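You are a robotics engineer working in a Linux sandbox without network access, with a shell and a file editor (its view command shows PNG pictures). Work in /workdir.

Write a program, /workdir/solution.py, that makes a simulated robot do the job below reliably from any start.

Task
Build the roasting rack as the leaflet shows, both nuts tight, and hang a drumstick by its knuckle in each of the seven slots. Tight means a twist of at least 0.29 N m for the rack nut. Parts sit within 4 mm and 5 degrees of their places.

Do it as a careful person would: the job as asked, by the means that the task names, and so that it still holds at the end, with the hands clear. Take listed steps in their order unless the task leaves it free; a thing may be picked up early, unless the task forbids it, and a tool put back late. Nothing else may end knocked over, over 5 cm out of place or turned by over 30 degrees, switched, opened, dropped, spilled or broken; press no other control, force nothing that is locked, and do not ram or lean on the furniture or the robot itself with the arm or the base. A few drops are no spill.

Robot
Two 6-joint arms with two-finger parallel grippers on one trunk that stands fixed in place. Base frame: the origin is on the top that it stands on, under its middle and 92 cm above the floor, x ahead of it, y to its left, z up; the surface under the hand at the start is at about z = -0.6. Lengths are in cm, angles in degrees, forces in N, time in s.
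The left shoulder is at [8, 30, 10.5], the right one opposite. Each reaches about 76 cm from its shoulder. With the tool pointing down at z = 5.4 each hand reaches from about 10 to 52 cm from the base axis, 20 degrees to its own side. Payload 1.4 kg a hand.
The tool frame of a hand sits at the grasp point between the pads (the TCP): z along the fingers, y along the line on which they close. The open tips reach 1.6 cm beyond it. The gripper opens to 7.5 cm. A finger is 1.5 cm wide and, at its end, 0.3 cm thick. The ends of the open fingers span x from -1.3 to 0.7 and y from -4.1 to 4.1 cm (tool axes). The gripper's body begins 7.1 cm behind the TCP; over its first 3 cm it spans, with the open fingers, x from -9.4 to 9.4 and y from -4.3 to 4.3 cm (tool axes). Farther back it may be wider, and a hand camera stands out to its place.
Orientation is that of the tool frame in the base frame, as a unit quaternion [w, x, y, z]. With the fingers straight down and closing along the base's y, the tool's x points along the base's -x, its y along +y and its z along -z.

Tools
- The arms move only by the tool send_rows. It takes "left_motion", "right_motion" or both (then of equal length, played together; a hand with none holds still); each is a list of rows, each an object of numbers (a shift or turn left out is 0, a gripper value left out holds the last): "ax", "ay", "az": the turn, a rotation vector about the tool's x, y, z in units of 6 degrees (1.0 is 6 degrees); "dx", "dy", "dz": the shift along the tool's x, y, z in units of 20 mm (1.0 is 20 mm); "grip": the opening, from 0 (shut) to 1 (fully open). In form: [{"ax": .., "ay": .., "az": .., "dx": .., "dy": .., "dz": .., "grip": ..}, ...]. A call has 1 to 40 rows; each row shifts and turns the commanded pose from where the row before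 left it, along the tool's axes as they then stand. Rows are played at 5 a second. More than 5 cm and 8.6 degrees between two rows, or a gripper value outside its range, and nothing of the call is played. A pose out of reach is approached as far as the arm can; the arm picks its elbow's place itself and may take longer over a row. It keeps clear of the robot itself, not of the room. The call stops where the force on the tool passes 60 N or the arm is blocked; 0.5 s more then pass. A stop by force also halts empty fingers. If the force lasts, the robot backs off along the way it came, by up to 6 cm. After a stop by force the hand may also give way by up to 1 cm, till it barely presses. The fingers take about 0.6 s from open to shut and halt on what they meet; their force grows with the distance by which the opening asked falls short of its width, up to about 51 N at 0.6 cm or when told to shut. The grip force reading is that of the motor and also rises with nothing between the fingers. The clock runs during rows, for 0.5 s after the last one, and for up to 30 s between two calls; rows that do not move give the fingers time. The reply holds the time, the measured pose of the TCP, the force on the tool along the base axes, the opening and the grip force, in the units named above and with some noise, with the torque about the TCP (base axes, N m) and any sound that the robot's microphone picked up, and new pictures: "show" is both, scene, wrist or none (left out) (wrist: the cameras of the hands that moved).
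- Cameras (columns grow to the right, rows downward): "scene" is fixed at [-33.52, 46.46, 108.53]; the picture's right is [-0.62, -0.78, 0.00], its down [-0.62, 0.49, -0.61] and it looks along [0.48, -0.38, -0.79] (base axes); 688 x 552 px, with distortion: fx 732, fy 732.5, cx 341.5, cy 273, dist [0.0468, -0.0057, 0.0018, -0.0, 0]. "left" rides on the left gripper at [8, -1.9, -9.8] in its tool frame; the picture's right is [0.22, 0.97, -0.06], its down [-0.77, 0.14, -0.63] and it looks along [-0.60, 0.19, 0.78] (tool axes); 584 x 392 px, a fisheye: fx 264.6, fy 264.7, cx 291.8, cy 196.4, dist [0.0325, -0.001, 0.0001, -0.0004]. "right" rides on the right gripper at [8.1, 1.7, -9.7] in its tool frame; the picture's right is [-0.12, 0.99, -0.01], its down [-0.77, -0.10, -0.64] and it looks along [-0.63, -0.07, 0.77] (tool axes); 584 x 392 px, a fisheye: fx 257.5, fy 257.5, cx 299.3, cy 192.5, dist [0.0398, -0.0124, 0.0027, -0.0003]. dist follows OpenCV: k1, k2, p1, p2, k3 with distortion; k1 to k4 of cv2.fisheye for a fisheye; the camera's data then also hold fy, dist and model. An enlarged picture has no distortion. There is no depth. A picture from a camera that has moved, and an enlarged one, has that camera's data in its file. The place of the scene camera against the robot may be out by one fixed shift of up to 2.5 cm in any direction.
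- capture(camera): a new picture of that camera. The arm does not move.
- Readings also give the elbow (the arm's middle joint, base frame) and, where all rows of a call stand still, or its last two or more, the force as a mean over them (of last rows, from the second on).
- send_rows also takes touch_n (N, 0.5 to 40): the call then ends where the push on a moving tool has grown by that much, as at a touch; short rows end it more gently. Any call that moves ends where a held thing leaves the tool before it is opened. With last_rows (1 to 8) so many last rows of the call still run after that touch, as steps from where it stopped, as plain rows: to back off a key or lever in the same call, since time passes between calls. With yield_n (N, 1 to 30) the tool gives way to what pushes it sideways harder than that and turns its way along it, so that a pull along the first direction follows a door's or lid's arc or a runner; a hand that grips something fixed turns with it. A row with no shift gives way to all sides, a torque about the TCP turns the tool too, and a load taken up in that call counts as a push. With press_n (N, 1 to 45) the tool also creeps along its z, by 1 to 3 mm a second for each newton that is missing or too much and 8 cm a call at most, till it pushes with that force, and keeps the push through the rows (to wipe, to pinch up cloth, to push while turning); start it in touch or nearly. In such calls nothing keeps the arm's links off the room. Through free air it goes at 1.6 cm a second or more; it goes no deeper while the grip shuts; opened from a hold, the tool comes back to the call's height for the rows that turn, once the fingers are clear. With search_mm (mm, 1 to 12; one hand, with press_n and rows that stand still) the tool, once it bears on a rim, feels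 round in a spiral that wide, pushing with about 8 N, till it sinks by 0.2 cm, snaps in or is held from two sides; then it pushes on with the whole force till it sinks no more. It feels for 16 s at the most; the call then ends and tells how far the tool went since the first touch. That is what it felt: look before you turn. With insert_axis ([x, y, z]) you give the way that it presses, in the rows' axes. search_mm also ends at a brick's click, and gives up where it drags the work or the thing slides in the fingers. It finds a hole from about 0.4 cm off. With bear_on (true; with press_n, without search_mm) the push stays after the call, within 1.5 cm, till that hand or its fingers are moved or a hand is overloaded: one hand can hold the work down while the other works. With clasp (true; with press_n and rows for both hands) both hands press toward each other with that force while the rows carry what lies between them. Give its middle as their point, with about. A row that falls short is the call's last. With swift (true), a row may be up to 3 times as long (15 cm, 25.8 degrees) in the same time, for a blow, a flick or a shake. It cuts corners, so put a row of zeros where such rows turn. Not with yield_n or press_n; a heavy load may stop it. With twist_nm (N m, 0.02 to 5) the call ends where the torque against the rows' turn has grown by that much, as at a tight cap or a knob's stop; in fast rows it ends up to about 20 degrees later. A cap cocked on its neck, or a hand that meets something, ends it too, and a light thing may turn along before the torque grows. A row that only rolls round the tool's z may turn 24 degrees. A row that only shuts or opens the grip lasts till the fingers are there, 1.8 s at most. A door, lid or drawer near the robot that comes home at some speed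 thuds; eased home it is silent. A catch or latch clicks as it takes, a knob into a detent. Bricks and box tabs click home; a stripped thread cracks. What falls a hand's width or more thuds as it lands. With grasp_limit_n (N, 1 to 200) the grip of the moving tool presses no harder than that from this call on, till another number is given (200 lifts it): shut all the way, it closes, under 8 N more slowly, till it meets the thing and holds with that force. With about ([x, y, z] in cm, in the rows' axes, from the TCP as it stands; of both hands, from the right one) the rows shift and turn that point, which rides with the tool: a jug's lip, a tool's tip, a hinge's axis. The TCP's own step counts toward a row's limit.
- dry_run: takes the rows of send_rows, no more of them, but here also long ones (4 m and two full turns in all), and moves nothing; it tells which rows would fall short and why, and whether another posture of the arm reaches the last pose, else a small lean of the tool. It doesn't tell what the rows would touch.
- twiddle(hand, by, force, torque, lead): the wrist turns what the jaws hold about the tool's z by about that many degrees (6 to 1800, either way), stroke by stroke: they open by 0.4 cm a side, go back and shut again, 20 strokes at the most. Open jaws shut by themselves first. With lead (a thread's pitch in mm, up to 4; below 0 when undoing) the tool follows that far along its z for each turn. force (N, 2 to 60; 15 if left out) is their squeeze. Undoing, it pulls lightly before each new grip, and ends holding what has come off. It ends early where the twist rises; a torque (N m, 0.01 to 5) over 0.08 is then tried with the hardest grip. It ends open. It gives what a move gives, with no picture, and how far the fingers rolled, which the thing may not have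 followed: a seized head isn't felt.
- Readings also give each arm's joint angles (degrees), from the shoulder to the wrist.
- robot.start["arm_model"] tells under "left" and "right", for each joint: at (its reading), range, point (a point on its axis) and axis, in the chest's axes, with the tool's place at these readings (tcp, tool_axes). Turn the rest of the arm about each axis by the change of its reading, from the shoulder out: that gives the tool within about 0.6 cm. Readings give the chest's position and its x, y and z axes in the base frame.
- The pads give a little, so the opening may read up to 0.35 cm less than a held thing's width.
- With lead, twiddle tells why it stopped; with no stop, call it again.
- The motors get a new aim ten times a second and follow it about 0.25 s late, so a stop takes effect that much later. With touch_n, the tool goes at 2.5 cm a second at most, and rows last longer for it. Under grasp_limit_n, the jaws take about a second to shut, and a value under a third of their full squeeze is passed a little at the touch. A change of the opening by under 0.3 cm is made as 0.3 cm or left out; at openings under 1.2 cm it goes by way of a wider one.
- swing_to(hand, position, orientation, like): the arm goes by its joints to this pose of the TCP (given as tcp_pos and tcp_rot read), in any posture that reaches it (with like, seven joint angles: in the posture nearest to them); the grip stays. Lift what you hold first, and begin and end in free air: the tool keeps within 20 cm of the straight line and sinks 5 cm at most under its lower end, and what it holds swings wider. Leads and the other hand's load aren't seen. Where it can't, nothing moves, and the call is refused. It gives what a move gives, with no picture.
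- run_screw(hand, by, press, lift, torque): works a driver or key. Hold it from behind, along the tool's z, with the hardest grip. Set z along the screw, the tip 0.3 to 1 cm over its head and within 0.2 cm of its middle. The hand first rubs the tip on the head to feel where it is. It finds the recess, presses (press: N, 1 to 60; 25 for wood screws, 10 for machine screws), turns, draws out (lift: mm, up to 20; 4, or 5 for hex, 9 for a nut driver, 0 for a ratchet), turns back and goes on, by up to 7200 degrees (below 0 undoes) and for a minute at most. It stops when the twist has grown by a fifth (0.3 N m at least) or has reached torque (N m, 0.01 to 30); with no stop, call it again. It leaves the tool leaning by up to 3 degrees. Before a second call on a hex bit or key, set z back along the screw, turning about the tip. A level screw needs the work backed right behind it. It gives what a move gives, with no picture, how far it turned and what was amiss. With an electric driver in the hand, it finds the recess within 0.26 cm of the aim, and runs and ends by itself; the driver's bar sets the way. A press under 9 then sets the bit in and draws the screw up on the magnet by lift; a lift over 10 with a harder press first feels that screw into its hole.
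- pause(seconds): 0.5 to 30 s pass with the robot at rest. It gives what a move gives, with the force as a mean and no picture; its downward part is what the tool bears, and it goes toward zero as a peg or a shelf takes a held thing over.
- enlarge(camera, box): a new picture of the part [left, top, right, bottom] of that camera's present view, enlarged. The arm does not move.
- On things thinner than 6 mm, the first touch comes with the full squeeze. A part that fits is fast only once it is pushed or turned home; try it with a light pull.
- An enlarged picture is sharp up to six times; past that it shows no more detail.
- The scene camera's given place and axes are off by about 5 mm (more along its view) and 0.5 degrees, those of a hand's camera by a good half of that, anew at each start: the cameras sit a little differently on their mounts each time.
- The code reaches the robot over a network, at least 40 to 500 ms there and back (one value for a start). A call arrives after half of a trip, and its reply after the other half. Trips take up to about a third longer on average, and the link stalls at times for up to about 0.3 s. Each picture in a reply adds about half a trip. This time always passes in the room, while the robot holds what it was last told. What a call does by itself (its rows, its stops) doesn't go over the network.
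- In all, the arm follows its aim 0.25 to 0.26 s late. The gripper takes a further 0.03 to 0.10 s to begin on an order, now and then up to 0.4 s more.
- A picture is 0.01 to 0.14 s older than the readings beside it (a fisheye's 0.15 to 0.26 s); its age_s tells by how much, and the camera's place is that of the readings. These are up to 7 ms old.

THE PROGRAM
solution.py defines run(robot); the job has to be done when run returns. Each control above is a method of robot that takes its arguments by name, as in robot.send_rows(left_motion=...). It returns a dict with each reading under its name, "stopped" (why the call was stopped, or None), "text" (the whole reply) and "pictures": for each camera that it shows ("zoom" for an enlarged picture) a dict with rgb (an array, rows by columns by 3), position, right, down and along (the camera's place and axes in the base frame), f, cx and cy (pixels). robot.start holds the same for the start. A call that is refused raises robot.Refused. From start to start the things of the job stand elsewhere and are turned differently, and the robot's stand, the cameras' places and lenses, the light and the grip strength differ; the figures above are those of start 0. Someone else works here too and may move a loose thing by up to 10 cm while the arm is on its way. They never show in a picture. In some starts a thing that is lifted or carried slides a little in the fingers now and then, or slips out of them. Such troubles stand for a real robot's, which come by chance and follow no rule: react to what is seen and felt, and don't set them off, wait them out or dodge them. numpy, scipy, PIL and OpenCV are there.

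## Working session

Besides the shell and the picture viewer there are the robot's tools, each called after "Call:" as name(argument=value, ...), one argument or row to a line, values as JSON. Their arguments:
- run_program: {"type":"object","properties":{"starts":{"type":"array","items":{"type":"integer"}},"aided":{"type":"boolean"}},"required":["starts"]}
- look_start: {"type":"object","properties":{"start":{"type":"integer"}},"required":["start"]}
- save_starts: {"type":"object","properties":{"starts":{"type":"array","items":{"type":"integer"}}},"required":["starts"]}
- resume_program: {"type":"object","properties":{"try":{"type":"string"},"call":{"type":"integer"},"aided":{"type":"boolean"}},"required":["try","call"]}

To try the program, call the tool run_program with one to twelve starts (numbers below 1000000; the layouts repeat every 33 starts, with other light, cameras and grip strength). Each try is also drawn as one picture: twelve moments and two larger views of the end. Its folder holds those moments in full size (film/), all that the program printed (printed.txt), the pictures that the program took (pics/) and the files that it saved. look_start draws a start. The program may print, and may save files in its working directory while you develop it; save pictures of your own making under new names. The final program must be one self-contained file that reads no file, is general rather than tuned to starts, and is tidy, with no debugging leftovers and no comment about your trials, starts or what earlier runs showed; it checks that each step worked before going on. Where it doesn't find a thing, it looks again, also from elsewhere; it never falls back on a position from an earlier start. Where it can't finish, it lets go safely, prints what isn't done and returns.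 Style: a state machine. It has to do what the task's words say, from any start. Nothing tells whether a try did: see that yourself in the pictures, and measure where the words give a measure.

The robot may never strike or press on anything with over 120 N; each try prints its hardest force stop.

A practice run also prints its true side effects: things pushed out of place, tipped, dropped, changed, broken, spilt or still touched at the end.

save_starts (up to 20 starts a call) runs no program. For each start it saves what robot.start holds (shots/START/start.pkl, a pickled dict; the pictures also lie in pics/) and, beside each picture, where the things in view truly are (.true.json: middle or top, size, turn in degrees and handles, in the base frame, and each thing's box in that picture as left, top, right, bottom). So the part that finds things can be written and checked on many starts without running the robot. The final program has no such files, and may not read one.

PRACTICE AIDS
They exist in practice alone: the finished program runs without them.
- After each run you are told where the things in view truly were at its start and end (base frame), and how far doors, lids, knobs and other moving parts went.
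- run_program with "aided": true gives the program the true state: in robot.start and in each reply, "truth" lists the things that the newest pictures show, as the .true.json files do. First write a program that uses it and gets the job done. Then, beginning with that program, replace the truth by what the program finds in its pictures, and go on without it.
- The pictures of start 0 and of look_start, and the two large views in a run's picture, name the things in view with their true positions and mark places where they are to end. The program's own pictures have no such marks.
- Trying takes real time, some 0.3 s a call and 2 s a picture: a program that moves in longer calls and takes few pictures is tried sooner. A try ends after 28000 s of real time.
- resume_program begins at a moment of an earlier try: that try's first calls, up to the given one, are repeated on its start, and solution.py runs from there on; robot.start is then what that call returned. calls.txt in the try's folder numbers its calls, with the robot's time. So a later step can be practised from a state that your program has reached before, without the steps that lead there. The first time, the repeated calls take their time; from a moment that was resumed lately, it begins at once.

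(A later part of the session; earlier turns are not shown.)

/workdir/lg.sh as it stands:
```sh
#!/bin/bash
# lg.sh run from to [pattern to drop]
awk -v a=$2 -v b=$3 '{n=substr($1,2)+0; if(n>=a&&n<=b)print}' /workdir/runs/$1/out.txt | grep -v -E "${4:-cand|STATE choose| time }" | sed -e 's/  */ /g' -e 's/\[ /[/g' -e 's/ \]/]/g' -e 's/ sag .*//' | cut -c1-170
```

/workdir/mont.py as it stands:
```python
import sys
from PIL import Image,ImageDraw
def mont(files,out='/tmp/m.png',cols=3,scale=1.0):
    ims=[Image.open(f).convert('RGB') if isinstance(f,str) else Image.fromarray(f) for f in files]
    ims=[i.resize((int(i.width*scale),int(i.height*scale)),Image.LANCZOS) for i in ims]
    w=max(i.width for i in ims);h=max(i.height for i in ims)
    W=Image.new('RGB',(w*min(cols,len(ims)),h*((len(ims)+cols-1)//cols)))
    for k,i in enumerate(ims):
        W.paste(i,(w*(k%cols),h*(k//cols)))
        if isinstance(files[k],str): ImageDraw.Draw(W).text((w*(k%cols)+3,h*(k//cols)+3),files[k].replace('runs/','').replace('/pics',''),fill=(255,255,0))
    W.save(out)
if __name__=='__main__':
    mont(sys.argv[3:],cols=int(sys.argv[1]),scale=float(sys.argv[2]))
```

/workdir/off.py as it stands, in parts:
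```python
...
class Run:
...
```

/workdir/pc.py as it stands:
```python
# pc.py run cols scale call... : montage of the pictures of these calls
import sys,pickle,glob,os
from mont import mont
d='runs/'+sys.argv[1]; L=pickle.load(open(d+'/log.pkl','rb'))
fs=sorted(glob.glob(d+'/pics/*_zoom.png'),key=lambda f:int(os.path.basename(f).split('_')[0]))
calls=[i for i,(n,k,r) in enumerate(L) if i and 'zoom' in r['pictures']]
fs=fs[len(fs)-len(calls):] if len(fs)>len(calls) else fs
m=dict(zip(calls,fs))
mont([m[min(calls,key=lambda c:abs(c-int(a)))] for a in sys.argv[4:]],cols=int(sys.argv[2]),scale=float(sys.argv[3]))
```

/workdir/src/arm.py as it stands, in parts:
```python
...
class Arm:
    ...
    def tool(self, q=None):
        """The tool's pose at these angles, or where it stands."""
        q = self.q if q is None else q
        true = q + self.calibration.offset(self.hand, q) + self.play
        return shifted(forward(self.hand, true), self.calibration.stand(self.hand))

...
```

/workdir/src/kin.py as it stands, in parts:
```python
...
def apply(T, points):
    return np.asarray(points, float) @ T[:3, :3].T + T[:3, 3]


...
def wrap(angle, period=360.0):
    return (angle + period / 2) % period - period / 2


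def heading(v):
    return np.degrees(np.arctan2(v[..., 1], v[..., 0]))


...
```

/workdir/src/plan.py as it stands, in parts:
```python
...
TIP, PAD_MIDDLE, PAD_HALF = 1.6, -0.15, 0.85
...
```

View /tmp/m.png

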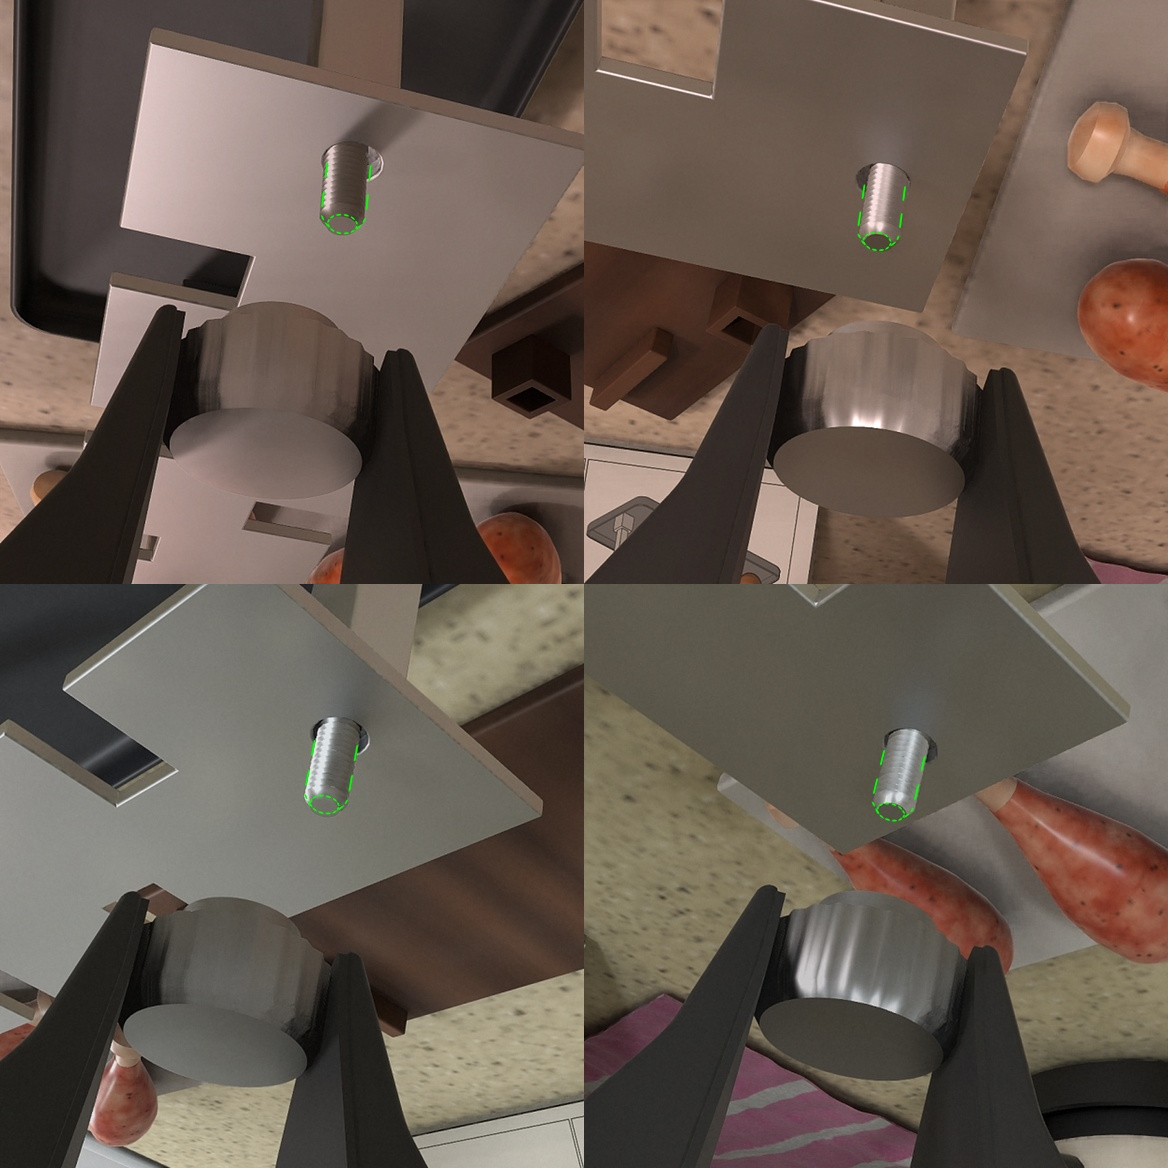

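```bash
cd /workdir && ./lg.sh 023_start10 401 560 'cand|STATE|time|fast|fell' | cut -c1-150; echo; ./lg.sh 023_start4 390 608 'cand|STATE|time|fast|fell|fit[0-9]'| cut -c1-150
```

```text
[401] below [0.05 0.15 -0.74] [0.5 0.5 -1.8]
[406] fit60 nut [25.31 7.87 13.69] d [-0.02 0.06 -0.01] [-0. 0. -0.] sup 0.78 0.52 74 LL
[406] gap 0.50 [25.31 7.87 13.69]
[422] fit61 nut [25.22 7.63 13.61] d [-0.08 -0.24 -0.08] [-0. 0. -0.] sup 0.84 0.52 74 LL
[422] gap 0.42 [25.22 7.63 13.61]
[438] fit62 nut [25.13 7.56 13.54] d [-0.09 -0.07 -0.07] [0. 0. -0.] sup 0.78 0.50 74 LL
[438] gap 0.35 [25.13 7.56 13.54]
[453] fit63 nut [25.06 7.49 13.44] d [-0.07 -0.08 -0.09] [-0. 0. 0.] sup 0.76 0.50 74 LL
[453] gap 0.26 [25.06 7.49 13.44]
[471] wrench -390.00 [0.04 0.05 0.05 0.03 0.06 0. -0.01] 0.06 2.26 [-1.1 2. 10.] [-0.77 0.23 -1.46]
[487] wrench -390.00 [-0.03 0.02 0.06 0.05 0. 0.04 0.05] 0.06 2.15 [0.3 2.2 9.4] [-0.37 0.93 -1.68]
[492] fit64 nut [25.08 7.51 13.46] d [0.02 0.02 0.01] [-0. -0. -0.] sup 0.31 0.17 65 LL
[492] TROUBLE fit_nut the nut is not where it was
[504] stroke -240 -400 0.17
[510] fit65 nut [26.67 6.47 13.18] d [1.61 -1.02 -0.27] [0. -0. 0.] sup 0.93 0.51 56 LL
[510] gap -0.01 [26.67 6.47 13.18]
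[523] wrench -400.00 [0.04 0.03 0.01 -0.03 0.02 -0.01 0.03] 0.07 0.00 [-2.8 2.5 20.6] [0.33 0.31 -2.67]
[539] wrench -400.00 [0.01 0.03 -0.01 -0.04 -0.03 -0.03 -0.05] 0.06 0.00 [-2.8 2.6 20.4] [0.42 0.47 -2.69]
[555] wrench -400.00 [0.01 -0.04 -0.02 -0.02 -0.03 -0.02 -0.04] 0.04 0.00 [-1.5 2.5 19.6] [0.39 0.67 -2.7]
[560] fit66 nut [27.01 6.34 13.19] d [0.35 -0.13 0.02] [0. 0. 0.] sup 0.95 0.53 56 LL
[560] gap 0.01 [27.01 6.34 13.19]

[390] below [0.05 -0.01 -0.77] [1.5 -1.8 2.2]
[395] gap 0.51 [26.49 8.18 14.42]
[416] gap 0.44 [26.49 8.16 14.35]
[435] gap 0.34 [26.45 8.04 14.26]
[450] gap 0.24 [26.42 7.94 14.16]
[459] wrench -380.00 [0.01 0. 0.04 0.01 -0.03 0.01] 0.06 2.45 [-1.6 2.7 11.] [-0.43 -0.22 -1.71]
[470] wrench -380.00 [0.02 -0.01 -0.01 0.02 -0.04 0.] 0.05 2.39 [-1.8 2.7 12.1] [-0.45 -0.19 -1.68]
[482] wrench -380.00 [0. -0.01 0.04 0.02 0. -0.05] 0.05 2.41 [-1.9 2.5 10.4] [-0.33 -0.14 -1.64]
[487] gap 0.16 [26.41 7.82 14.07]
[496] wrench -380.00 [-0.02 0. 0.02 0.01 0.04 0.] 0.05 2.45 [-0.9 2.4 12.5] [-0.29 -0.22 -1.74]
[507] wrench -380.00 [0. -0.02 0.03 0.01 -0.02 0.02] 0.05 2.39 [-2.3 2.3 7.7] [-0.28 -0.19 -1.64]
[522] wrench -372.20 [0.01 0.02 0.06 0.15 0.12 0.26 0.29 0.23 0.15 -0.05] 0.05 2.39 [-1.4 1.6 10.3] [-0.38 -0.19 -1.43]
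[527] gap -0.18 [26.36 8.16 13.73]
[538] wrench -276.00 [0.37 0.39 0.34 0.3 0.18] 0.05 2.44 [-2.5 1. 13.8] [-1.04 -0.08 -1.92]
[543] gap -0.16 [26.76 8.03 13.76]
[552] wrench -301.20 [0.29 0.36 0.06 0.11 0.09] 0.05 2.39 [-2.2 2.9 16.6] [-1.02 0.01 -2.39]
[557] gap -0.15 [26.94 8.1 13.76]
[573] wrench -349.90 [0.04 0.19 0.16 0.24 0.18 0.23 0.23 0.28 0.23 0.27 0.31 0.29 0.26 0.32] 0.05 2.39 [-3.7 3.3 17.4] [-0.89 -0.27 -2.35]
[578] gap -0.19 [26.53 8.17 13.72]
[587] wrench -295.60 [0.31 0.26 0.14 0.08 0.18] 0.05 2.39 [-1.4 1.2 15.7] [-1.23 -0. -2.32]
[588] TROUBLE fit_nut the nut does not get tight
[590] stroke -240 -380 0.26
[596] gap -0.07 [27.08 8.12 13.85]
[603] wrench -274.90 [0.16 0.48 0.49] 0.00 2.42 [-1. -1.8 11.2] [-0.61 -0.1 -1.47]
[607] gap -0.11 [27.04 8.08 13.81]
[608] fetch drumstick [43.63 15.28 2.06] left 1.17 z [-0. 0. -1.]
```

```bash
cd /workdir && python pc.py 023_start10 3 0.7 406 453 492 452 491 510; cat > /tmp/a.py <<'E'
import sys; sys.path.insert(0,'/workdir')
from off import *
def trace(name,ck,a,b,hand,c0):
    R=Run(name,ck); J=R.J; arm=J.arms[hand]
    for c in range(a,b):
        n,k,r=R.L[c]
        if n!='send_rows': continue
        arm.reply=r; T=arm.tool(); p=apply(T,(PAD_MIDDLE,0,.95))
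        print(c,len(k[arm.hand+'_motion']),'%.0f'%heading(T[:3,1]),p-c0,'op %.2f'%arm.opening,'%.0f'%r[arm.hand+'_finger_force'],arm.force,arm.torque)
trace('023_start10',347,454,491,0,(25.06,7.49,13.18))
E
python /tmp/a.py | sed 's/  */ /g'
```

```text
454 1 120 [0.01 0.01 1.64] op 3.51 0 [-0.7 -0.7 -0.1] [-0.03 0.02 -0.04]
455 1 120 [-0.12 -0.14 1.63] op 3.51 0 [0.4 1.9 0.3] [-0.01 0.01 -0.01]
456 1 120 [-0.13 -0.15 1.58] op 2.30 14 [0.02 1.23 0. ] [-0.05 0.02 0. ]
457 11 -29 [0.28 0.39 1.47] op 2.30 14 [-1.4 3.2 1.5] [-0.06 -0.08 0.06]
458 1 -30 [0.16 0.2 1.47] op 3.51 0 [-0.32 0.97 1.09] [0.05 0.03 0. ]
459 10 120 [-0.06 -0.21 1.35] op 3.51 0 [-0.7 0.3 -0.5] [-0.03 0. -0.06]
460 1 120 [-0.09 -0.21 1.59] op 3.51 0 [-0.2 0.2 -0.5] [-0.01 0. -0.01]
461 1 120 [-0.04 -0.04 1.51] op 3.51 0 [ 2. -2.9 1.9] [ 0.04 -0.02 0.03]
462 1 120 [-0.12 -0.08 1.46] op 3.51 0 [-0.5 -0.2 -1.6] [ 0.02 -0.03 0.02]
463 1 120 [-0.13 -0.11 1.48] op 2.26 54 [-0.32 1.05 -0.59] [-0.01 -0.03 0.03]
464 4 120 [-0.36 0.15 1.38] op 2.26 54 [-0.1 -0.7 10.5] [0.26 0.23 0.03]
465 2 95 [-0.23 0.25 1.36] op 2.26 54 [-0.9 -0.6 11.5] [0.22 0.17 0.09]
466 2 72 [-0.07 0.3 1.35] op 2.26 54 [-2.6 1.4 11.3] [0.05 0.16 0.1 ]
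467 2 49 [ 0.03 -0. 1.31] op 2.26 54 [-0.6 1.8 13.1] [-0.07 0.24 0.11]
468 2 25 [ 0.12 -0.05 1.27] op 2.26 54 [-2.6 4.9 11.7] [0.05 0.16 0.09]
469 2 1 [ 0.13 -0.28 1.31] op 2.26 54 [-2.1 2.9 10. ] [0.02 0.13 0.12]
470 2 -20 [ 0.13 -0.24 1.28] op 2.26 54 [-2.1 2.5 9.2] [0.1 0.19 0.06]
471 2 -29 [ 0.13 -0.23 1.27] op 2.26 54 [-1.1 2. 10. ] [0.18 0.22 0.05]
472 1 -29 [ 0.13 -0.23 1.35] op 2.26 54 [0. 1.1 2.6] [0.08 0.17 0.04]
473 1 -29 [ 0.27 -0.28 1.38] op 3.47 0 [ 0.76 -0.3 1.76] [0.03 0.06 0.01]
474 10 119 [-0.25 -0.43 1.46] op 3.47 0 [-1.2 1.5 -2.2] [ 0.03 0. -0.06]
475 1 120 [-0.2 -0.44 1.5 ] op 3.47 0 [ 0.6 -1.1 0.7] [ 0.01 0.03 -0.04]
476 1 120 [-0.15 -0.41 1.5 ] op 3.47 0 [-0.6 -1.1 0.5] [-0.04 0.03 -0.03]
477 1 120 [-0.26 -0.35 1.51] op 3.47 1 [-1.9 -0.4 -1.7] [-0.05 0. 0. ]
478 1 120 [-0.23 -0.33 1.52] op 3.47 0 [-0.3 -1.2 0. ] [-0.08 0.01 0.01]
479 1 120 [-0.12 -0.36 1.53] op 2.15 54 [ 0.22 -1.4 -0.22] [-0.11 -0.01 0. ]
480 4 119 [-0.24 -0.27 1.4 ] op 2.15 54 [-1.2 -3.4 12.7] [ 0.51 0.2 -0.02]
481 2 95 [-0.03 0.07 1.37] op 2.15 54 [-2.2 -2.9 11.9] [0.32 0.07 0.03]
482 2 72 [0.04 0.16 1.35] op 2.15 54 [-2. 0.5 9.8] [0.07 0.08 0.08]
483 2 49 [ 0.64 -0.4 1.31] op 2.15 54 [-0.5 1. 8.2] [-0.1 0.07 0.12]
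484 2 28 [ 0.64 -0.25 1.26] op 2.15 54 [-1.9 3.9 9.6] [-0.34 0.13 0.11]
485 2 5 [ 0.73 -0.18 1.31] op 2.15 54 [-1.1 4.7 8.8] [-0.26 0.21 0.06]
486 2 -20 [ 0.87 -0.12 1.29] op 2.15 54 [0.6 2.6 7.9] [0.08 0.37 0.1 ]
487 2 -28 [ 0.99 -0.19 1.29] op 2.15 54 [0.3 2.2 9.4] [0.07 0.48 0.11]
488 1 -28 [ 1.1 -0.13 1.39] op 2.15 54 [1. 0.1 1.2] [0.01 0.42 0.04]
489 1 -28 [ 1.16 -0.06 1.37] op 3.55 0 [0.68 0.06 0.47] [-0.03 -0.01 0.03]
490 10 119 [-0.62 0.32 1.52] op 3.55 0 [-1.6 2.3 -1.6] [-0.06 0.05 -0.04]
```

View /tmp/m.png

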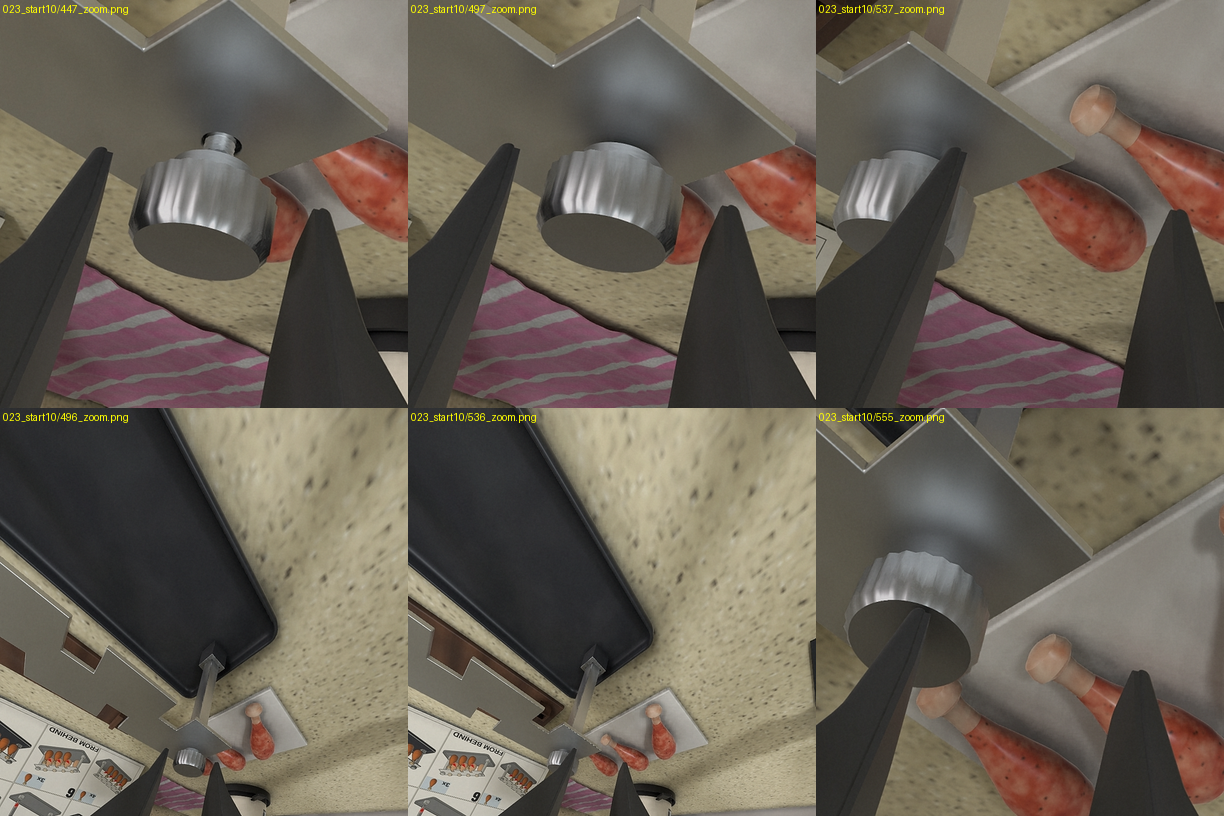

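```bash
cd /workdir && cat > /tmp/a.py <<'E'
import sys; sys.path.insert(0,'/workdir')
from off import *
import re
for name in ('023_start4','023_start6','023_start7','023_start10','023_start2'):
    R=Run(name,100); J=R.J; t=open(R.d+'/out.txt').read()
    for m in re.finditer(r'fetch post (\[.*?\]) (\w+).*?\[(\d+)\] open.*?\[(\d+)\] home',t,re.S):
        arm=J.arms[m[2]=='right']; h=[]
        for c in (int(m[3]),int(m[4])):
            arm.reply=R.L[c][2]; h.append(heading(arm.tool()[:3,1]))
        print(name,m[1],m[2],'turned by %.0f'%wrap(h[1]-h[0]),'to',arm.tool()[:2,3])
E
python /tmp/a.py; for s in 4 6 7 10 2; do echo == $s;  grep wrench runs/023_start$s/out.txt | sed -e 's/  */ /g' -e 's/\[ /[/g' -e 's/ \]/]/g' | grep -E "^\S+ wrench \S+ \[[^]]*0\.(1[5-9]|[2-9])" | cut -c1-150 | head -4; done
```

```text
023_start4 [38.96  8.14  0.5 ] left turned by -92 to [26.53  8.21]
023_start4 [ 38.29 -14.31   0.78] right turned by -6 to [ 23.7  -15.28]
023_start6 [ 37.69 -16.51   0.74] right turned by 26 to [21.64  2.81]
023_start6 [44.92  3.46  0.79] left turned by -74 to [ 25.9 -19.6]
023_start7 [ 32.6  -24.79   0.8 ] right turned by 92 to [20.6   0.46]
023_start7 [33.14 -0.21  0.79] left turned by 1 to [ 19.92 -25.04]
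023_start10 [38.89  6.23  0.75] left turned by -91 to [25.14  7.97]
023_start10 [ 39.07 -15.04   0.82] right turned by -1 to [ 24.8  -14.65]
023_start2 [32.72 -0.55  0.81] left turned by -5 to [16.83 -2.74]
023_start2 [ 37.13 -22.47   0.69] left turned by -10 to [ 20.04 -26.19]
== 4
[358] wrench -214.20 [0.06 0.32 0.38 0.37 0.42] 0.06 2.39 [-1.3 -1.8 13.6] [-0.57 0.04 -1.68]
[522] wrench -372.20 [0.01 0.02 0.06 0.15 0.12 0.26 0.29 0.23 0.15 -0.05] 0.05 2.39 [-1.4 1.6 10.3] [-0.38 -0.19 -1.43]
[538] wrench -276.00 [0.37 0.39 0.34 0.3 0.18] 0.05 2.44 [-2.5 1. 13.8] [-1.04 -0.08 -1.92]
[552] wrench -301.20 [0.29 0.36 0.06 0.11 0.09] 0.05 2.39 [-2.2 2.9 16.6] [-1.02 0.01 -2.39]
== 6
[358] wrench -253.70 [0. 0.14 0.24 0.34 0.35 0.36 0.41 0.48] 0.06 2.38 [-2.6 -2.5 16.5] [-0.31 -0.01 -1.73]
[850] wrench -290.00 [0.02 0.02 0.02 0.13 0.23 0.19 0.29 0.33 0.35 0.3 0.37 0.39 0.37 0.4 0.48] 0.08 2.32 [-2.9 2. 11.2] [-1.25 0.69 -1.63]
== 7
[367] wrench -282.05 [0.03 0.01 0.27 0.34 0.35 0.45] 0.06 2.62 [-3. -0.3 16.7] [-1. 0.25 -1.22]
[506] wrench -267.25 [-0.01 0. 0.02 0. 0.18 0.27 0.34 0.38 0.43] 0.07 2.62 [-2.7 -1.3 9.4] [-0.74 0.28 -1.69]
== 10
[331] wrench -310.00 [-0.02 0. 0. 0. 0.02 0.08 0.24 0.21] 0.06 2.30 [-1.1 -1.4 14.1] [-0.55 -0.21 -1.6]
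[342] wrench -177.00 [0.49 0.55] 0.06 2.26 [-1.4 -3.1 20.9] [-0.45 0.44 -2.34]
[1026] wrench -323.45 [0.14 0.17 0.2 0.25 0.18 0.21 0.28 0.33 0.36 0.37 0.37 0.39 0.41] 0.04 2.30 [-1. -0.9 10.4] [-0.5 -0.22 -1.76]
== 2
[471] wrench -288.40 [0.04 0.28 0.28 0.42 0.41] 0.07 2.43 [-2.9 -1.7 19.3] [-1.05 -0.05 -1.63]
[664] wrench -175.80 [0.23 0.29 0.38 0.41] 0.07 2.42 [1.1 -3.8 12.7] [-1. 0.27 -1.48]
```

```bash
cd /workdir && ls && wc -l src/*.py
```

```text
b.sh
ba.py
cal.py
dev.py
ds.py
ed.py
feas.py
lag.py
lay.py
lg.sh
mont.py
off.py
pc.py
pics
plot.py
runs
sfm.py
shots
solution.py
src
start0
tf.py
tf.sh
v.py
   183 src/arm.py
   314 src/cam.py
    21 src/cam0.py
    45 src/dv.py
    36 src/e1.py
    27 src/e10.py
    54 src/e11.py
    18 src/e12.py
    54 src/e13.py
    23 src/e14.py
    43 src/e2.py
    34 src/e3.py
    41 src/e4.py
    29 src/e5.py
    26 src/e6.py
    31 src/e7.py
    11 src/e8.py
    37 src/e9.py
   110 src/find.py
   188 src/fit.py
   659 src/job.py
   124 src/kin.py
   141 src/plan.py
    19 src/rec.py
   183 src/room.py
  2451 total
```

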